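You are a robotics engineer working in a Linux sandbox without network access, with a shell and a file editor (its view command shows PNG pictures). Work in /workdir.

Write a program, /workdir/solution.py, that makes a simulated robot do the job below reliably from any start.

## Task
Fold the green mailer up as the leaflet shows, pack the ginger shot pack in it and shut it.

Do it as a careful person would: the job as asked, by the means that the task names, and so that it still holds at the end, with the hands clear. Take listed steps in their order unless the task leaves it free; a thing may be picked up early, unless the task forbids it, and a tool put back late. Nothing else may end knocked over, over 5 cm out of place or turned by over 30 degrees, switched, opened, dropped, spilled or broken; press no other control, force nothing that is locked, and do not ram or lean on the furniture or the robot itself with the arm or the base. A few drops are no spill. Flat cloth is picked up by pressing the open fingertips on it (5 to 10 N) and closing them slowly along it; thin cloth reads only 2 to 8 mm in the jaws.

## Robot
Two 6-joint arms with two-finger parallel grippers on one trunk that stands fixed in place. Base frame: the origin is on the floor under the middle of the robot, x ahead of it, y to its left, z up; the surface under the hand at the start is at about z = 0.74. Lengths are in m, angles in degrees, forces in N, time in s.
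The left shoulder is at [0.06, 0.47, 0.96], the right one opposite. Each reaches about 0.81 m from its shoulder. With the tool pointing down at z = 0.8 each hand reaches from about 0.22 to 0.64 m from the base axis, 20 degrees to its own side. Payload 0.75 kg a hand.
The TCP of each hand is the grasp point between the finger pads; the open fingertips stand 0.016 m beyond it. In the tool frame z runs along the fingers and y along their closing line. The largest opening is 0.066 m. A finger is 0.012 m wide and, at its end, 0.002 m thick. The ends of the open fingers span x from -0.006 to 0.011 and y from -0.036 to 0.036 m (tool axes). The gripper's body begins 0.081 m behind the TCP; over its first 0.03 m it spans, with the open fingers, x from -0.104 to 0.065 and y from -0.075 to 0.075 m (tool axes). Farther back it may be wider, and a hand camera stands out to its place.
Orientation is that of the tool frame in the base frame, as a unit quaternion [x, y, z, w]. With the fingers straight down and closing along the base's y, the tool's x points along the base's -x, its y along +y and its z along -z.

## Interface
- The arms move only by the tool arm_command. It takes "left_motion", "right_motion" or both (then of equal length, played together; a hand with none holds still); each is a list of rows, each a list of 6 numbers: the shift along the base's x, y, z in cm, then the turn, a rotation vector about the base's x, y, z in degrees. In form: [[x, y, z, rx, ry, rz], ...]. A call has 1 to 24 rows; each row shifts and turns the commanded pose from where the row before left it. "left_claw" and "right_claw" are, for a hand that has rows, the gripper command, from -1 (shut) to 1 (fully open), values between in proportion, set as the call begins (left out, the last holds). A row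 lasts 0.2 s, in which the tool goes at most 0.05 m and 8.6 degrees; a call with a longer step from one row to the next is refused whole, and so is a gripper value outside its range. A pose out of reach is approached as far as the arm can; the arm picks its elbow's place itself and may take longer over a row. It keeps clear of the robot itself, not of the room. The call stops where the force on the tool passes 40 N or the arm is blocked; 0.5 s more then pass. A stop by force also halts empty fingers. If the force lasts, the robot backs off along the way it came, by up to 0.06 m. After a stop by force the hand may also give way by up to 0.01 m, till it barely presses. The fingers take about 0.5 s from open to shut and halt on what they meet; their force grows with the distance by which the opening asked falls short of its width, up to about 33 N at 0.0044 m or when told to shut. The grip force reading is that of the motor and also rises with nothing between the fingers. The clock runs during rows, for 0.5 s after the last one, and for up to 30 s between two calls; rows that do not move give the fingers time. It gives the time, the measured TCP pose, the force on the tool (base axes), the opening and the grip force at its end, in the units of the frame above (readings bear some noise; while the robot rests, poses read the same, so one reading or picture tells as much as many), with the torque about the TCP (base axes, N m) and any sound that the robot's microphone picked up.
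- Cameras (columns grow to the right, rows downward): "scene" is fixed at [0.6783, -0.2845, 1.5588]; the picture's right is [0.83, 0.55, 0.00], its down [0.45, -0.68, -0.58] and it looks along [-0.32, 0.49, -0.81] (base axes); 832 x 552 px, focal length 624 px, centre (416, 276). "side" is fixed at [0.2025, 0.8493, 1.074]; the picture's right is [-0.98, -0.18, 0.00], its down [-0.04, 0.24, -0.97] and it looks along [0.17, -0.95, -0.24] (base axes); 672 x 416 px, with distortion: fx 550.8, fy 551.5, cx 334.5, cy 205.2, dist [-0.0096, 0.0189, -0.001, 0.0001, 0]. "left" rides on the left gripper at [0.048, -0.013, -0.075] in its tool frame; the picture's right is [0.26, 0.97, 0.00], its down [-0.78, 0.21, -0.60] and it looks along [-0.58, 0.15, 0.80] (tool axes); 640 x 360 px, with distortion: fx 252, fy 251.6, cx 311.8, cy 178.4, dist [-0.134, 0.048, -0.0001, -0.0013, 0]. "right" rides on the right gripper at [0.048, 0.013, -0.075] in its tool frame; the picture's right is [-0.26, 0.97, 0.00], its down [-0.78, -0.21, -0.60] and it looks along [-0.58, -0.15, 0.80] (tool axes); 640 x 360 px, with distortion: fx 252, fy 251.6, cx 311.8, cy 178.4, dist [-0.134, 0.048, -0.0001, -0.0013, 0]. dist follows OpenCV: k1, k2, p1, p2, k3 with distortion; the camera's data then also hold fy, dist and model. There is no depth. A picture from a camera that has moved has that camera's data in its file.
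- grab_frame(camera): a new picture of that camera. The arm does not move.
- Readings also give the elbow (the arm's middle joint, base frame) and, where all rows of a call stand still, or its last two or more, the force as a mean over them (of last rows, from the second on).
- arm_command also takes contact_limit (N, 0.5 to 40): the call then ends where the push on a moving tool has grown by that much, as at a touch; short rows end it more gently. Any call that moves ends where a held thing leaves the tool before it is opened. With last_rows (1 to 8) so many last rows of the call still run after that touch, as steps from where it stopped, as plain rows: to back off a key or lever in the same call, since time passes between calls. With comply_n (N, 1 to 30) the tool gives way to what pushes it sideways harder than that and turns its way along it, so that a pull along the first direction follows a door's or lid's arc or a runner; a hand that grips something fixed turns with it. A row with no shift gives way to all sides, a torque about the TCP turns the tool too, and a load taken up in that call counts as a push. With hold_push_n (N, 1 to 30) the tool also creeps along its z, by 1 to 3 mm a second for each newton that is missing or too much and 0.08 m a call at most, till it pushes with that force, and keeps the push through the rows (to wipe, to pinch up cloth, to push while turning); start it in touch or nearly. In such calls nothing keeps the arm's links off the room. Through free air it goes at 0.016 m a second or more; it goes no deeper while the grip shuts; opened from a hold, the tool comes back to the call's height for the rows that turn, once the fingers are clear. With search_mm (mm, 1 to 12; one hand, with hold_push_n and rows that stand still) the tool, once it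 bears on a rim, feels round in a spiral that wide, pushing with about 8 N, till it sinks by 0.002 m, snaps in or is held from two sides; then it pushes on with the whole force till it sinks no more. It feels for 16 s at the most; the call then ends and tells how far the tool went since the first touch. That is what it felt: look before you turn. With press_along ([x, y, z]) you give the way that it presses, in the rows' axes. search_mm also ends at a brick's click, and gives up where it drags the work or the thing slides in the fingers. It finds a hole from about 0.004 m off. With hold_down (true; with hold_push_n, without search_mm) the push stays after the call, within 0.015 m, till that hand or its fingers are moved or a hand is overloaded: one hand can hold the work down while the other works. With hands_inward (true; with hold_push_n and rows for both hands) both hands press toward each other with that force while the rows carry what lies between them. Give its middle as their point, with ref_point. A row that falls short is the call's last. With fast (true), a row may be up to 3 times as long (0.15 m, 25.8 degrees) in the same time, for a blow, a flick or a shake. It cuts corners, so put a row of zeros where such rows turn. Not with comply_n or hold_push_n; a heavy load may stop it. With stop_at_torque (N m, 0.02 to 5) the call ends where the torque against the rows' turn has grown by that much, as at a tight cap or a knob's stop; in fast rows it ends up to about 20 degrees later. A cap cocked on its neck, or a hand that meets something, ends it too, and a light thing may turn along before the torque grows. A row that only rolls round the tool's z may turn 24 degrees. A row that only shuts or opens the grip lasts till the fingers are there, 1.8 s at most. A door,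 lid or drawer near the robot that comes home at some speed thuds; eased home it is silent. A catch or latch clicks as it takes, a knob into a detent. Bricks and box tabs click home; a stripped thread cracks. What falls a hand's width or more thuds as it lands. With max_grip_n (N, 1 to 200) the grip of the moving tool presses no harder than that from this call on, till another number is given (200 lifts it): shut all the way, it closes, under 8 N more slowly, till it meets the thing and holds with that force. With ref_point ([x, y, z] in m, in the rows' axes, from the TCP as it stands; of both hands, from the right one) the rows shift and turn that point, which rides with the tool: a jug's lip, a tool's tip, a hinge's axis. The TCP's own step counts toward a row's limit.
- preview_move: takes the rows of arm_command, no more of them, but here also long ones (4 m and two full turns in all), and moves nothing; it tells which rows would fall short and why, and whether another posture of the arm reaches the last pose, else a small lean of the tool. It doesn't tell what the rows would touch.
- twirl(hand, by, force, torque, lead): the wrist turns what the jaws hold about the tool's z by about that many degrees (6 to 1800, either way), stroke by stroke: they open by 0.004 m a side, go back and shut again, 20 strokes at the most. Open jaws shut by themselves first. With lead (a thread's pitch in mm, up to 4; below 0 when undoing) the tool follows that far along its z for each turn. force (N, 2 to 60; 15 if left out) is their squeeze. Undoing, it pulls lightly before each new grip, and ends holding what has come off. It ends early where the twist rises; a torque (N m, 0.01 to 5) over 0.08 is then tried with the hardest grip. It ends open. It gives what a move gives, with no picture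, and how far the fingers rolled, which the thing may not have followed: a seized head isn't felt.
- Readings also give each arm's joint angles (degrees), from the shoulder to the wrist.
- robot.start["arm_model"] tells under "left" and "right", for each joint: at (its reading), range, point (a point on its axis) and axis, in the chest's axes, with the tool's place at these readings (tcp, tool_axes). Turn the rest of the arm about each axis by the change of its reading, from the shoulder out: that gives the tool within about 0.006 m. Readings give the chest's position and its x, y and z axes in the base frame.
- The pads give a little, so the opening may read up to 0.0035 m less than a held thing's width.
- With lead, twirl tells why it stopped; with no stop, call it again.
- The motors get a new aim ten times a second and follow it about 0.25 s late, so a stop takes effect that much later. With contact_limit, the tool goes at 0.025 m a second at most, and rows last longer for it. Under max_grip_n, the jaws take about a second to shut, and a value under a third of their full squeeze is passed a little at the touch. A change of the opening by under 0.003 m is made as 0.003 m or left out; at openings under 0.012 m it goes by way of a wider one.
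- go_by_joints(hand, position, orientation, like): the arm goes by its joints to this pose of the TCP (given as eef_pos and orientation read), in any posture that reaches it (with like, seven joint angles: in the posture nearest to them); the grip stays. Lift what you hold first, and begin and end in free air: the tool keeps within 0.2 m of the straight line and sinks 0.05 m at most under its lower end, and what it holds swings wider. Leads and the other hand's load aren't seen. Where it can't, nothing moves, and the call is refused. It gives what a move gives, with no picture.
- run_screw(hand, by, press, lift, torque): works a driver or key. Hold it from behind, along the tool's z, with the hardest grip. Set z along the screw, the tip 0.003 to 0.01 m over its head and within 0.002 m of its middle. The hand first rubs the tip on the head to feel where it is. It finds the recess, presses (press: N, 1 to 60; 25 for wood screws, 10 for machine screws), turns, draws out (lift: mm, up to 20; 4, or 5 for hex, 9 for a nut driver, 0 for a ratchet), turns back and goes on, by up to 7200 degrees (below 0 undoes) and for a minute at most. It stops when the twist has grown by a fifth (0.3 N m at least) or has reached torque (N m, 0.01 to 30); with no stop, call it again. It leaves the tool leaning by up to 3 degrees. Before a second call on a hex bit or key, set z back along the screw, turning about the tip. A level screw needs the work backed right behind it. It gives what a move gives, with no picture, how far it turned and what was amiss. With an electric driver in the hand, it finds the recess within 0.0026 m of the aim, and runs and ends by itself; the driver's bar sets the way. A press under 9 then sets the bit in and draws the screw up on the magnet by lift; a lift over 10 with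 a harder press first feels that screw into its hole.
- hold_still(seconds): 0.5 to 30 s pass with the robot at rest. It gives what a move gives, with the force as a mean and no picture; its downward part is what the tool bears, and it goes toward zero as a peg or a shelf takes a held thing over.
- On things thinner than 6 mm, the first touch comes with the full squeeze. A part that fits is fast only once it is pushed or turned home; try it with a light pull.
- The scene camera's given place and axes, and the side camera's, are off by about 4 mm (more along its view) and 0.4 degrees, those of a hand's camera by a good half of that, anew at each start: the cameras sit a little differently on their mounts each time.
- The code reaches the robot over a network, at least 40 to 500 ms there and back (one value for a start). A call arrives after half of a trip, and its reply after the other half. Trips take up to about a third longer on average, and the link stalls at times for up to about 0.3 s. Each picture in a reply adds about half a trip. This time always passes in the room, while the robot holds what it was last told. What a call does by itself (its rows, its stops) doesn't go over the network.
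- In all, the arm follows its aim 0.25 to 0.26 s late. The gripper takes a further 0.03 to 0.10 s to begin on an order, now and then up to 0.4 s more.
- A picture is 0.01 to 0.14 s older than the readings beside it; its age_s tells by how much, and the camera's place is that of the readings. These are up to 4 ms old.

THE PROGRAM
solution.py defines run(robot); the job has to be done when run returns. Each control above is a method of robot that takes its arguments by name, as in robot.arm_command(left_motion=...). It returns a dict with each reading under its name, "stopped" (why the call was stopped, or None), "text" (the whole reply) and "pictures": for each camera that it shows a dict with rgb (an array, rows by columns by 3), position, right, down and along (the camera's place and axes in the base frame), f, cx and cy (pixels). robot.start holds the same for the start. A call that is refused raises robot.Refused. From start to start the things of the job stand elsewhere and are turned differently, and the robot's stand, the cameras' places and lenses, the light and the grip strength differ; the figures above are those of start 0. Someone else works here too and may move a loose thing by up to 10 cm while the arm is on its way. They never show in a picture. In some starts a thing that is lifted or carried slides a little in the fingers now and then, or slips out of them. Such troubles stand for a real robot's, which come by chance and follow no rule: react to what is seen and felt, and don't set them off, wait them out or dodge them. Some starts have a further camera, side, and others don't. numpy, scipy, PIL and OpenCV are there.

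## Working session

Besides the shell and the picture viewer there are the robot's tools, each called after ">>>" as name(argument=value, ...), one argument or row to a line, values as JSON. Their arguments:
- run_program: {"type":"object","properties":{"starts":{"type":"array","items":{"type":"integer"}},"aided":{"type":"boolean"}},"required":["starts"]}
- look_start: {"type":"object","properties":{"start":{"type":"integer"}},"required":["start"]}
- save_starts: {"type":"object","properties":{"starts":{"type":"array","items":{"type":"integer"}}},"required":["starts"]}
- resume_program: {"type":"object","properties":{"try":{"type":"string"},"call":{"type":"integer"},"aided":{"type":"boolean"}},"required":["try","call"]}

Start 0 reads:
clock: 0.0
left_eef_pos: [0.4374, 0.2599, 1.0086]
left_orientation: [0.0, 1.0, 0.003, -0.005]
left_contact_force: [-0.7, 0.5, 1.0]
left_wrist_torque: [0.0, -0.02, -0.02]
left_width: 0.066
left_grasp_force: 0.0
left_joint angles: [29.1, 15.1, 0.0, 79.8, 0.1, 85.8, 29.0]
left_elbow: [0.179, 0.404, 1.234]
right_eef_pos: [0.3364, -0.1102, 0.9792]
right_orientation: [-0.001, 1.0, -0.005, -0.004]
right_contact_force: [-0.2, 0.2, 0.4]
right_wrist_torque: [0.01, 0.03, 0.02]
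right_width: 0.066
right_grasp_force: 0.0
right_joint angles: [52.5, 20.2, 0.0, 77.9, 0.0, 82.7, 52.4]
right_elbow: [0.1571, -0.344, 1.221]
chest position: [-0.0002, -0.0, 0.96]
chest axes: [[1.0, 0.0, 0.0], [0.0, 1.0, 0.0], [0.0, 0.0, 1.0]]
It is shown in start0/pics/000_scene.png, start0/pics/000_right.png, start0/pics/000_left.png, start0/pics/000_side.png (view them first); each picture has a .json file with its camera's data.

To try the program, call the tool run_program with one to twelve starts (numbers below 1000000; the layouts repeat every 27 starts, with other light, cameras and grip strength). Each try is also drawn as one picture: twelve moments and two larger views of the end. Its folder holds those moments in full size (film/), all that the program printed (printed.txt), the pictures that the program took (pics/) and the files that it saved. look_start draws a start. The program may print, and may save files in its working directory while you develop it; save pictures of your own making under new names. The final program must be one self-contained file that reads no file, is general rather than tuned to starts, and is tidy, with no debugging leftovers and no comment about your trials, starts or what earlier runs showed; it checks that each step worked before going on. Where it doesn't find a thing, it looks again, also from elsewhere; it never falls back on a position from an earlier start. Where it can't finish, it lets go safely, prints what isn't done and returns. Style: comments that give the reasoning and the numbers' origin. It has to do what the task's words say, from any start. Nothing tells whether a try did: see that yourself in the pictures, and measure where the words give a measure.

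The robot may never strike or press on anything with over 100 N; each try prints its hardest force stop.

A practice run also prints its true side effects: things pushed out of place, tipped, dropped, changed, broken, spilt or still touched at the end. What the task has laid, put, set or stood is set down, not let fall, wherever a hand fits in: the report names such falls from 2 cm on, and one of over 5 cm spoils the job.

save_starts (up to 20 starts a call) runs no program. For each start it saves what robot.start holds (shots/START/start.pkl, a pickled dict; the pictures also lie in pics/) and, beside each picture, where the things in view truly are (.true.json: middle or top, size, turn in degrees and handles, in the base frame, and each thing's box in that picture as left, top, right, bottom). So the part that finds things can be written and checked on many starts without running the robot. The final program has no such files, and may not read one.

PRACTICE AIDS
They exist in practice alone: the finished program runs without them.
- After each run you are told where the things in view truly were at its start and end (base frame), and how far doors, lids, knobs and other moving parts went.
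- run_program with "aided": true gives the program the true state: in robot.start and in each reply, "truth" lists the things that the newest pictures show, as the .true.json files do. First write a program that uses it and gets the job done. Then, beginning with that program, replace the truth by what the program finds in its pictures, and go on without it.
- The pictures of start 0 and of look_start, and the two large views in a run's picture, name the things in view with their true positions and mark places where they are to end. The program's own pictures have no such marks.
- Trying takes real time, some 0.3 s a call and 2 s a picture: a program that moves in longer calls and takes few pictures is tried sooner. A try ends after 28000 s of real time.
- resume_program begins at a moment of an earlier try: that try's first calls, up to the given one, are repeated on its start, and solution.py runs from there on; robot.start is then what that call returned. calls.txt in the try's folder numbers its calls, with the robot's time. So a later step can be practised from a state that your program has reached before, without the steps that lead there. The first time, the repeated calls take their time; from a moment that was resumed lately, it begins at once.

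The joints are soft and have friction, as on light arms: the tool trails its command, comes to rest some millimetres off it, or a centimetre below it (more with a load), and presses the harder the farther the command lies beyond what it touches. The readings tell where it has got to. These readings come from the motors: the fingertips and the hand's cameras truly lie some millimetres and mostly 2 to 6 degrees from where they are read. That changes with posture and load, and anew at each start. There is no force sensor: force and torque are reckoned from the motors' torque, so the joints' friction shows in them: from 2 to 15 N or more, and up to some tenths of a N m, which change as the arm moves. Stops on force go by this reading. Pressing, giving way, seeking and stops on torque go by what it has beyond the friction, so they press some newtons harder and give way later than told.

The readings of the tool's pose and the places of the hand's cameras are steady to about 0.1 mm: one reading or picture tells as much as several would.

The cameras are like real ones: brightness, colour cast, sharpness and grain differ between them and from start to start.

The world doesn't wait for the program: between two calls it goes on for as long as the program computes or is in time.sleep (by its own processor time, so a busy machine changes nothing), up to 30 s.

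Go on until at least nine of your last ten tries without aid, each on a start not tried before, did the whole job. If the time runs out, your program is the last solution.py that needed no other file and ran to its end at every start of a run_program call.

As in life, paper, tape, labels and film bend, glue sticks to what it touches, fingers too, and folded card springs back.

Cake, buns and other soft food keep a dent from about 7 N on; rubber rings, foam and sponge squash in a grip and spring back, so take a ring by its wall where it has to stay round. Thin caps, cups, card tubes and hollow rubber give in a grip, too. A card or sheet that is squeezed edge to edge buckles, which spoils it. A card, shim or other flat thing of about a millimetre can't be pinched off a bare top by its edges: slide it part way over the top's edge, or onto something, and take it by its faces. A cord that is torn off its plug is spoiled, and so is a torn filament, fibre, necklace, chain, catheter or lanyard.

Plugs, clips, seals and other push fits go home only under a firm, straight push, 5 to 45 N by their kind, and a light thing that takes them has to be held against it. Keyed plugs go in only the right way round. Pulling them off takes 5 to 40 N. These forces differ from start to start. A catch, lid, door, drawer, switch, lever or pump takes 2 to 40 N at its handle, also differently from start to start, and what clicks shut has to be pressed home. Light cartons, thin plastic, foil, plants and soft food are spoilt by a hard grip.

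```bash
cd /workdir; ls -laR . | head -50; nproc; free -g; python3 -V; for f in start0/pics/*.json; do echo $f; cat $f; echo; done
```

```text
.:
total 16
drwxr-xr-x  4 agent agent 4096 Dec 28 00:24 .
drwxr-xr-x 22 root  root  4096 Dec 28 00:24 ..
drwxr-xr-x  2 agent agent 4096 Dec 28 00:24 pics
drwxr-xr-x  3 agent agent 4096 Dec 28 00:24 start0

./pics:
total 8
drwxr-xr-x 2 agent agent 4096 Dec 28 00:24 .
drwxr-xr-x 4 agent agent 4096 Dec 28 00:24 ..

./start0:
total 12
drwxr-xr-x 3 agent agent 4096 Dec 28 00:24 .
drwxr-xr-x 4 agent agent 4096 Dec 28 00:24 ..
drwxr-xr-x 2 agent agent 4096 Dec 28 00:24 pics

./start0/pics:
total 1704
drwxr-xr-x 2 agent agent   4096 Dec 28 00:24 .
drwxr-xr-x 3 agent agent   4096 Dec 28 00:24 ..
-rw-r--r-- 1 agent agent    275 Jan  1  1970 000_left.json
-rw-r--r-- 1 agent agent 262402 Jan  1  1970 000_left.png
-rw-r--r-- 1 agent agent    277 Jan  1  1970 000_right.json
-rw-r--r-- 1 agent agent 354945 Jan  1  1970 000_right.png
-rw-r--r-- 1 agent agent    198 Jan  1  1970 000_scene.json
-rw-r--r-- 1 agent agent 723683 Jan  1  1970 000_scene.png
-rw-r--r-- 1 agent agent    275 Jan  1  1970 000_side.json
-rw-r--r-- 1 agent agent 369647 Jan  1  1970 000_side.png
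2
               total        used        free      shared  buff/cache   available
Mem:               3           0           3           0           0           3
Swap:              0           0           0
Python 3.13.15
start0/pics/000_left.json
{"position": [0.3904, 0.2473, 1.0845], "right": [-0.2558, 0.9667, 0.0086], "down": [0.7826, 0.2019, 0.589], "along": [0.5676, 0.1573, -0.8081], "f": 252.0, "cx": 311.8, "cy": 178.4, "fy": 251.6, "dist": [-0.134, 0.048, -0.0001, -0.0013, 0], "model": "radial", "age_s": 0.076}
start0/pics/000_right.json
{"position": [0.2889, -0.0972, 1.0546], "right": [0.2545, 0.967, -0.0119], "down": [0.7806, -0.1981, 0.5929], "along": [0.571, -0.1601, -0.8052], "f": 252.0, "cx": 311.8, "cy": 178.4, "fy": 251.6, "dist": [-0.134, 0.048, -0.0001, -0.0013, 0], "model": "radial", "age_s": 0.086}
start0/pics/000_scene.json
{"position": [0.6783, -0.2845, 1.5588], "right": [0.8323, 0.5543, 0.0], "down": [0.4504, -0.6763, -0.5829], "along": [-0.3231, 0.4852, -0.8126], "f": 623.6, "cx": 416.0, "cy": 276.0, "age_s": 0.093}
start0/pics/000_side.json
{"position": [0.2025, 0.8493, 1.074], "right": [-0.9839, -0.1789, 0.0], "down": [-0.0432, 0.2378, -0.9704], "along": [0.1736, -0.9547, -0.2417], "f": 550.8, "cx": 334.5, "cy": 205.2, "fy": 551.5, "dist": [-0.0096, 0.0189, -0.001, 0.0001, 0], "model": "radial", "age_s": 0.08}
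```

View /workdir/start0/pics/000_scene.png

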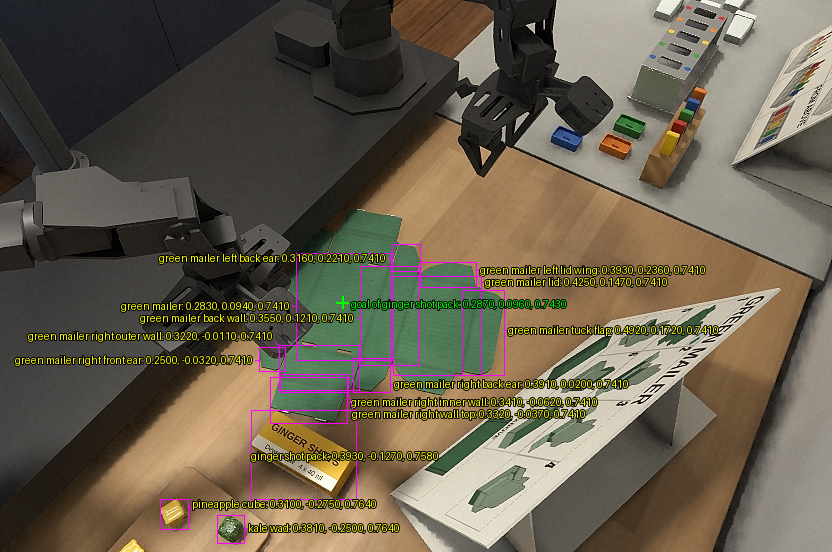

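View /workdir/start0/pics/000_right.png

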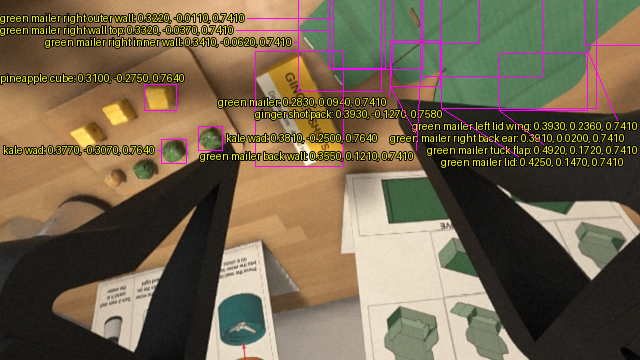

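View /workdir/start0/pics/000_left.png

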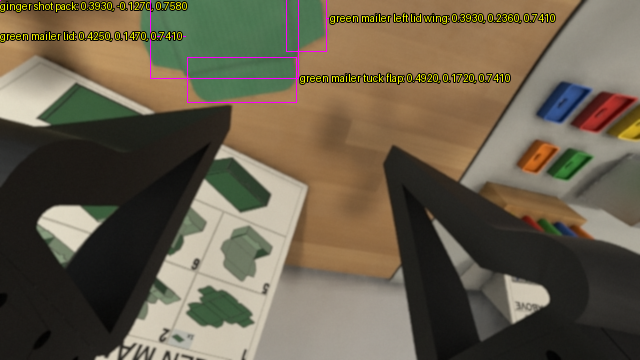

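View /workdir/start0/pics/000_side.png

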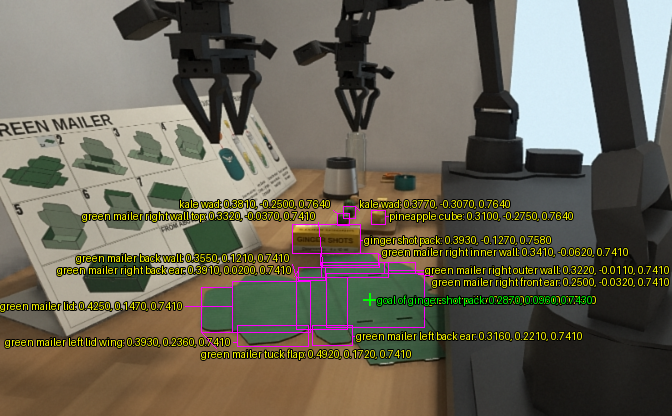

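>>> save_starts(
  starts=[0,1,2,3,4,5,6,7,8,9,10,11,12,13],
)

```text
shots/0: start.pkl, pics/000_scene.true.json, pics/000_right.true.json, pics/000_left.true.json, pics/000_side.true.json
shots/1: start.pkl, pics/000_scene.true.json, pics/000_right.true.json, pics/000_left.true.json, pics/000_side.true.json
shots/2: start.pkl, pics/000_scene.true.json, pics/000_right.true.json, pics/000_left.true.json, pics/000_side.true.json
shots/3: start.pkl, pics/000_scene.true.json, pics/000_right.true.json, pics/000_left.true.json, pics/000_side.true.json
shots/4: start.pkl, pics/000_scene.true.json, pics/000_right.true.json, pics/000_left.true.json, pics/000_side.true.json
shots/5: start.pkl, pics/000_scene.true.json, pics/000_right.true.json, pics/000_left.true.json, pics/000_side.true.json
shots/6: start.pkl, pics/000_scene.true.json, pics/000_right.true.json, pics/000_left.true.json, pics/000_side.true.json
shots/7: start.pkl, pics/000_scene.true.json, pics/000_right.true.json, pics/000_left.true.json, pics/000_side.true.json
shots/8: start.pkl, pics/000_scene.true.json, pics/000_right.true.json, pics/000_left.true.json, pics/000_side.true.json
shots/9: start.pkl, pics/000_scene.true.json, pics/000_right.true.json, pics/000_left.true.json, pics/000_side.true.json
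shots/10: start.pkl, pics/000_scene.true.json, pics/000_right.true.json, pics/000_left.true.json, pics/000_side.true.json
shots/11: start.pkl, pics/000_scene.true.json, pics/000_right.true.json, pics/000_left.true.json, pics/000_side.true.json
shots/12: start.pkl, pics/000_scene.true.json, pics/000_right.true.json, pics/000_left.true.json, pics/000_side.true.json
shots/13: start.pkl, pics/000_scene.true.json, pics/000_right.true.json, pics/000_left.true.json, pics/000_side.true.json
```

>>> save_starts(
  starts=[14,15,16,17,18,19,20,21,22,23,24,25,26,27,28],
)

```text
shots/14: start.pkl, pics/000_scene.true.json, pics/000_right.true.json, pics/000_left.true.json, pics/000_side.true.json
shots/15: start.pkl, pics/000_scene.true.json, pics/000_right.true.json, pics/000_left.true.json, pics/000_side.true.json
shots/16: start.pkl, pics/000_scene.true.json, pics/000_right.true.json, pics/000_left.true.json, pics/000_side.true.json
shots/17: start.pkl, pics/000_scene.true.json, pics/000_right.true.json, pics/000_left.true.json, pics/000_side.true.json
shots/18: start.pkl, pics/000_scene.true.json, pics/000_right.true.json, pics/000_left.true.json, pics/000_side.true.json
shots/19: start.pkl, pics/000_scene.true.json, pics/000_right.true.json, pics/000_left.true.json, pics/000_side.true.json
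shots/20: start.pkl, pics/000_scene.true.json, pics/000_right.true.json, pics/000_left.true.json, pics/000_side.true.json
shots/21: start.pkl, pics/000_scene.true.json, pics/000_right.true.json, pics/000_left.true.json, pics/000_side.true.json
shots/22: start.pkl, pics/000_scene.true.json, pics/000_right.true.json, pics/000_left.true.json, pics/000_side.true.json
shots/23: start.pkl, pics/000_scene.true.json, pics/000_right.true.json, pics/000_left.true.json, pics/000_side.true.json
shots/24: start.pkl, pics/000_scene.true.json, pics/000_right.true.json, pics/000_left.true.json, pics/000_side.true.json
shots/25: start.pkl, pics/000_scene.true.json, pics/000_right.true.json, pics/000_left.true.json, pics/000_side.true.json
shots/26: start.pkl, pics/000_scene.true.json, pics/000_right.true.json, pics/000_left.true.json, pics/000_side.true.json
shots/27: start.pkl, pics/000_scene.true.json, pics/000_right.true.json, pics/000_left.true.json, pics/000_side.true.json
shots/28: start.pkl, pics/000_scene.true.json, pics/000_right.true.json, pics/000_left.true.json, pics/000_side.true.json
```

```bash
cd /workdir; ls -R shots/0; cat shots/0/pics/000_scene.true.json; python3 -c "
import pickle
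s=pickle.load(open('shots/0/start.pkl','rb'))
for k,v in s.items():
    if k=='pictures':
        for c,p in v.items(): print(c,{a:(b if a!='rgb' else b.shape) for a,b in p.items()})
    else: print(k,':',v)
"; pip list 2>/dev/null
```

```text
shots/0:
pics
start.pkl

shots/0/pics:
000_left.json
000_left.png
000_left.true.json
000_right.json
000_right.png
000_right.true.json
000_scene.json
000_scene.png
000_scene.true.json
000_side.json
000_side.png
000_side.true.json
{"time_s": 0.0, "things": [{"name": "green mailer", "centre": [0.283, 0.094, 0.741], "size": [0.176, 0.105, 0.003], "yaw": -70.0, "tilt": 0, "foot_top_z": [0.74, 0.743], "box": [296, 253, 391, 360]}, {"name": "ginger shot pack", "centre": [0.393, -0.127, 0.758], "size": [0.125, 0.054, 0.036], "yaw": 5.0, "tilt": 0, "foot_top_z": [0.74, 0.776], "box": [251, 410, 356, 499]}, {"name": "green mailer inside", "top": [0.287, 0.096, 0.743], "size": [0.132, 0.078], "yaw": -70.0}, {"name": "green mailer right inner wall", "centre": [0.341, -0.062, 0.741], "handles": [[0.346, -0.077, 0.741]], "moves": "turns", "axis": [-0.94, -0.35, 0.0], "pivot": [0.333, -0.04, 0.741], "now": 0.0, "shut_open": [90.0, 0.0], "box": [270, 377, 347, 423]}, {"name": "green mailer right wall top", "centre": [0.332, -0.037, 0.741], "moves": "turns", "axis": [-0.94, -0.35, 0.0], "pivot": [0.33, -0.033, 0.741], "now": 0.0, "shut_open": [90.0, 0.0], "box": [280, 374, 348, 392]}, {"name": "green mailer right outer wall", "centre": [0.322, -0.011, 0.741], "moves": "turns", "axis": [-0.94, -0.35, 0.0], "pivot": [0.314, 0.012, 0.741], "now": 0.0, "shut_open": [90.0, 0.0], "box": [279, 345, 359, 390]}, {"name": "green mailer right front ear", "centre": [0.25, -0.032, 0.741], "handles": [[0.26, -0.048, 0.741]], "moves": "turns", "axis": [-0.94, -0.35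, 0.0], "pivot": [0.24, -0.012, 0.741], "now": -0.0, "shut_open": [90.0, 0.0], "box": [259, 347, 285, 371]}, {"name": "kale wad", "centre": [0.381, -0.25, 0.764], "size": [0.023, 0.023, 0.023], "yaw": -85.0, "tilt": 0, "foot_top_z": [0.752, 0.775], "box": [217, 515, 244, 543]}, {"name": "green mailer left lid wing", "centre": [0.393, 0.236, 0.741], "handles": [[0.399, 0.253, 0.741]], "moves": "turns", "axis": [0.94, 0.35, 0.0], "pivot": [0.396, 0.219, 0.741], "now": 0.0, "shut_open": [90.0, 0.0], "box": [420, 262, 476, 287]}, {"name": "green mailer right back ear", "centre": [0.391, 0.02, 0.741], "handles": [[0.393, 0.002, 0.741]], "moves": "turns", "axis": [-0.94, -0.35, 0.0], "pivot": [0.385, 0.042, 0.741], "now": 0.0, "shut_open": [90.0, 0.0], "box": [353, 358, 390, 392]}, {"name": "pineapple cube", "centre": [0.31, -0.275, 0.764], "size": [0.023, 0.023, 0.023], "yaw": -111.0, "tilt": 0, "foot_top_z": [0.752, 0.775], "box": [160, 499, 188, 529]}, {"name": "green mailer tuck flap", "centre": [0.492, 0.172, 0.741], "handles": [[0.503, 0.176, 0.741]], "moves": "turns", "axis": [0.35, -0.94, 0.0], "pivot": [0.472, 0.165, 0.741], "now": 0.0, "shut_open": [90.0, 0.0], "box": [462, 290, 504, 375]}, {"name": "green mailer lid", "centre": [0.425, 0.147, 0.741], "moves": "turns", "axis": [0.35, -0.94, 0.0], "pivot": [0.377, 0.129, 0.741], "now": -0.0, "shut_open": [90.0, 0.0], "box": [393, 276, 481, 375]}, {"name": "green mailer left back ear", "centre": [0.316, 0.221, 0.741], "handles": [[0.306, 0.237, 0.741]], "moves": "turns", "axis": [0.94, 0.35, 0.0], "pivot": [0.326, 0.201, 0.741], "now": 0.0, "shut_open": [90.0, 0.0], "box": [392, 244, 420, 271]}, {"name": "kale wad", "centre": [0.377, -0.307, 0.764], "size": [0.023, 0.023, 0.023], "yaw": -98.0, "tilt": 0, "foot_top_z":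 [0.752, 0.775]}, {"name": "green mailer back wall", "centre": [0.355, 0.121, 0.741], "moves": "turns", "axis": [0.35, -0.94, 0.0], "pivot": [0.332, 0.113, 0.741], "now": -0.0, "shut_open": [90.0, 0.0], "box": [360, 266, 419, 365]}]}stopped : None
text : clock: 0.0
left_eef_pos: [0.4374, 0.2599, 1.0086]
left_orientation: [0.0, 1.0, 0.003, -0.005]
left_contact_force: [-0.7, 0.5, 1.0]
left_wrist_torque: [0.0, -0.02, -0.02]
left_width: 0.066
left_grasp_force: 0.0
left_joint angles: [29.1, 15.1, 0.0, 79.8, 0.1, 85.8, 29.0]
left_elbow: [0.179, 0.404, 1.234]
right_eef_pos: [0.3364, -0.1102, 0.9792]
right_orientation: [-0.001, 1.0, -0.005, -0.004]
right_contact_force: [-0.2, 0.2, 0.4]
right_wrist_torque: [0.01, 0.03, 0.02]
right_width: 0.066
right_grasp_force: 0.0
right_joint angles: [52.5, 20.2, 0.0, 77.9, 0.0, 82.7, 52.4]
right_elbow: [0.1571, -0.344, 1.221]
chest position: [-0.0002, -0.0, 0.96]
chest axes: [[1.0, 0.0, 0.0], [0.0, 1.0, 0.0], [0.0, 0.0, 1.0]]
clock : 0.0
left_eef_pos : [0.4374, 0.2599, 1.0086]
left_orientation : [0.0, 1.0, 0.003, -0.005]
left_contact_force : [-0.7, 0.5, 1.0]
left_wrist_torque : [0.0, -0.02, -0.02]
left_width : 0.066
left_grasp_force : 0.0
left_joint angles : [29.1, 15.1, 0.0, 79.8, 0.1, 85.8, 29.0]
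left_elbow : [0.179, 0.404, 1.234]
right_eef_pos : [0.3364, -0.1102, 0.9792]
right_orientation : [-0.001, 1.0, -0.005, -0.004]
right_contact_force : [-0.2, 0.2, 0.4]
right_wrist_torque : [0.01, 0.03, 0.02]
right_width : 0.066
right_grasp_force : 0.0
right_joint angles : [52.5, 20.2, 0.0, 77.9, 0.0, 82.7, 52.4]
right_elbow : [0.1571, -0.344, 1.221]
chest position : [-0.0002, -0.0, 0.96]
chest axes : [[1.0, 0.0, 0.0], [0.0, 1.0, 0.0], [0.0, 0.0, 1.0]]
scene {'position': array([ 0.6783, -0.2845,  1.5588]), 'right': array([0.8323, 0.5543, 0.    ]), 'down': array([ 0.4504, -0.6763, -0.5829]), 'along': array([-0.3231,  0.4852, -0.8126]), 'f': 623.6, 'cx': 416.0, 'cy': 276.0, 'age_s': 0.093, 'rgb': (552, 832, 3)}
right {'position': array([ 0.2889, -0.0972,  1.0546]), 'right': array([ 0.2545,  0.967 , -0.0119]), 'down': array([ 0.7806, -0.1981,  0.5929]), 'along': array([ 0.571 , -0.1601, -0.8052]), 'f': 252.0, 'cx': 311.8, 'cy': 178.4, 'fy': 251.6, 'dist': array([-1.34e-01,  4.80e-02, -1.00e-04, -1.30e-03,  0.00e+00]), 'model': 'radial', 'age_s': 0.086, 'rgb': (360, 640, 3)}
left {'position': array([0.3904, 0.2473, 1.0845]), 'right': array([-0.2558,  0.9667,  0.0086]), 'down': array([0.7826, 0.2019, 0.589 ]), 'along': array([ 0.5676,  0.1573, -0.8081]), 'f': 252.0, 'cx': 311.8, 'cy': 178.4, 'fy': 251.6, 'dist': array([-1.34e-01,  4.80e-02, -1.00e-04, -1.30e-03,  0.00e+00]), 'model': 'radial', 'age_s': 0.076, 'rgb': (360, 640, 3)}
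side {'position': array([0.2025, 0.8493, 1.074 ]), 'right': array([-0.9839, -0.1789,  0.    ]), 'down': array([-0.0432,  0.2378, -0.9704]), 'along': array([ 0.1736, -0.9547, -0.2417]), 'f': 550.8, 'cx': 334.5, 'cy': 205.2, 'fy': 551.5, 'dist': array([-0.0096,  0.0189, -0.001 ,  0.0001,  0.    ]), 'model': 'radial', 'age_s': 0.08, 'rgb': (416, 672, 3)}
arm_model : {'left': {'at': [29.1, 15.12, 0.0, 79.81, 0.07, 85.8, 29.02], 'range': [[-175.0, 175.0], [-104.0, 70.0], [0.0, 0.0], [2.0, 178.0], [-175.0, 175.0], [-105.0, 126.0], [-175.0, 175.0]], 'point': [[0.06, 0.47, -0.048], [0.06, 0.47, 0.0], [0.06, 0.47, 0.0], [0.1786, 0.404, 0.2741], [0.3527, 0.3071, 0.2569], [0.4398, 0.2586, 0.2483], [0.4386, 0.2592, 0.1435]], 'axis': [[0.0, 0.0, -1.0], [0.4863, 0.8738, 0.0], [0.0, 0.0, 0.0], [0.4863, 0.8738, 0.0], [-0.8705, 0.4845, 0.086], [0.4862, 0.8738, -0.0012], [0.0117, -0.0052, 0.9999]], 'slides': [False, False, False, False, False, False, False], 'tcp': [0.4375, 0.2597, 0.0485], 'tool_axes': [[-0.9999, 0.0004, 0.0109], [0.0005, 1.0, 0.0052], [-0.0109, 0.0052, -0.9999]]}, 'right': {'at': [52.49, 20.17, 0.0, 77.91, -0.02, 82.69, 52.39], 'range': [[-175.0, 175.0], [-104.0, 70.0], [0.0, 0.0], [2.0, 178.0], [-175.0, 175.0], [-105.0, 126.0], [-175.0, 175.0]], 'point': [[0.06, -0.47, -0.0481], [0.06, -0.47, 0.0], [0.06, -0.47, 0.0], [0.157, -0.3436, 0.2611], [0.2776, -0.1865, 0.233], [0.3379, -0.108, 0.219], [0.3371, -0.1091, 0.1142]], 'axis': [[0.0, 0.0, 1.0], [-0.7932, 0.6089, 0.0], [0.0, 0.0, 0.0], [-0.7932, 0.6089, 0.0], [0.6029, 0.7854, -0.1404], [-0.7933, 0.6089, -0.0004], [-0.0078, -0.0107, -0.9999]], 'slides': [False, False, False, False, False, False, False], 'tcp': [0.3364, -0.1101, 0.0192], 'tool_axes': [[-1.0, -0.001, 0.007], [-0.0011, 0.9999, -0.0107], [-0.007, -0.0107,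 -0.9999]]}}
```

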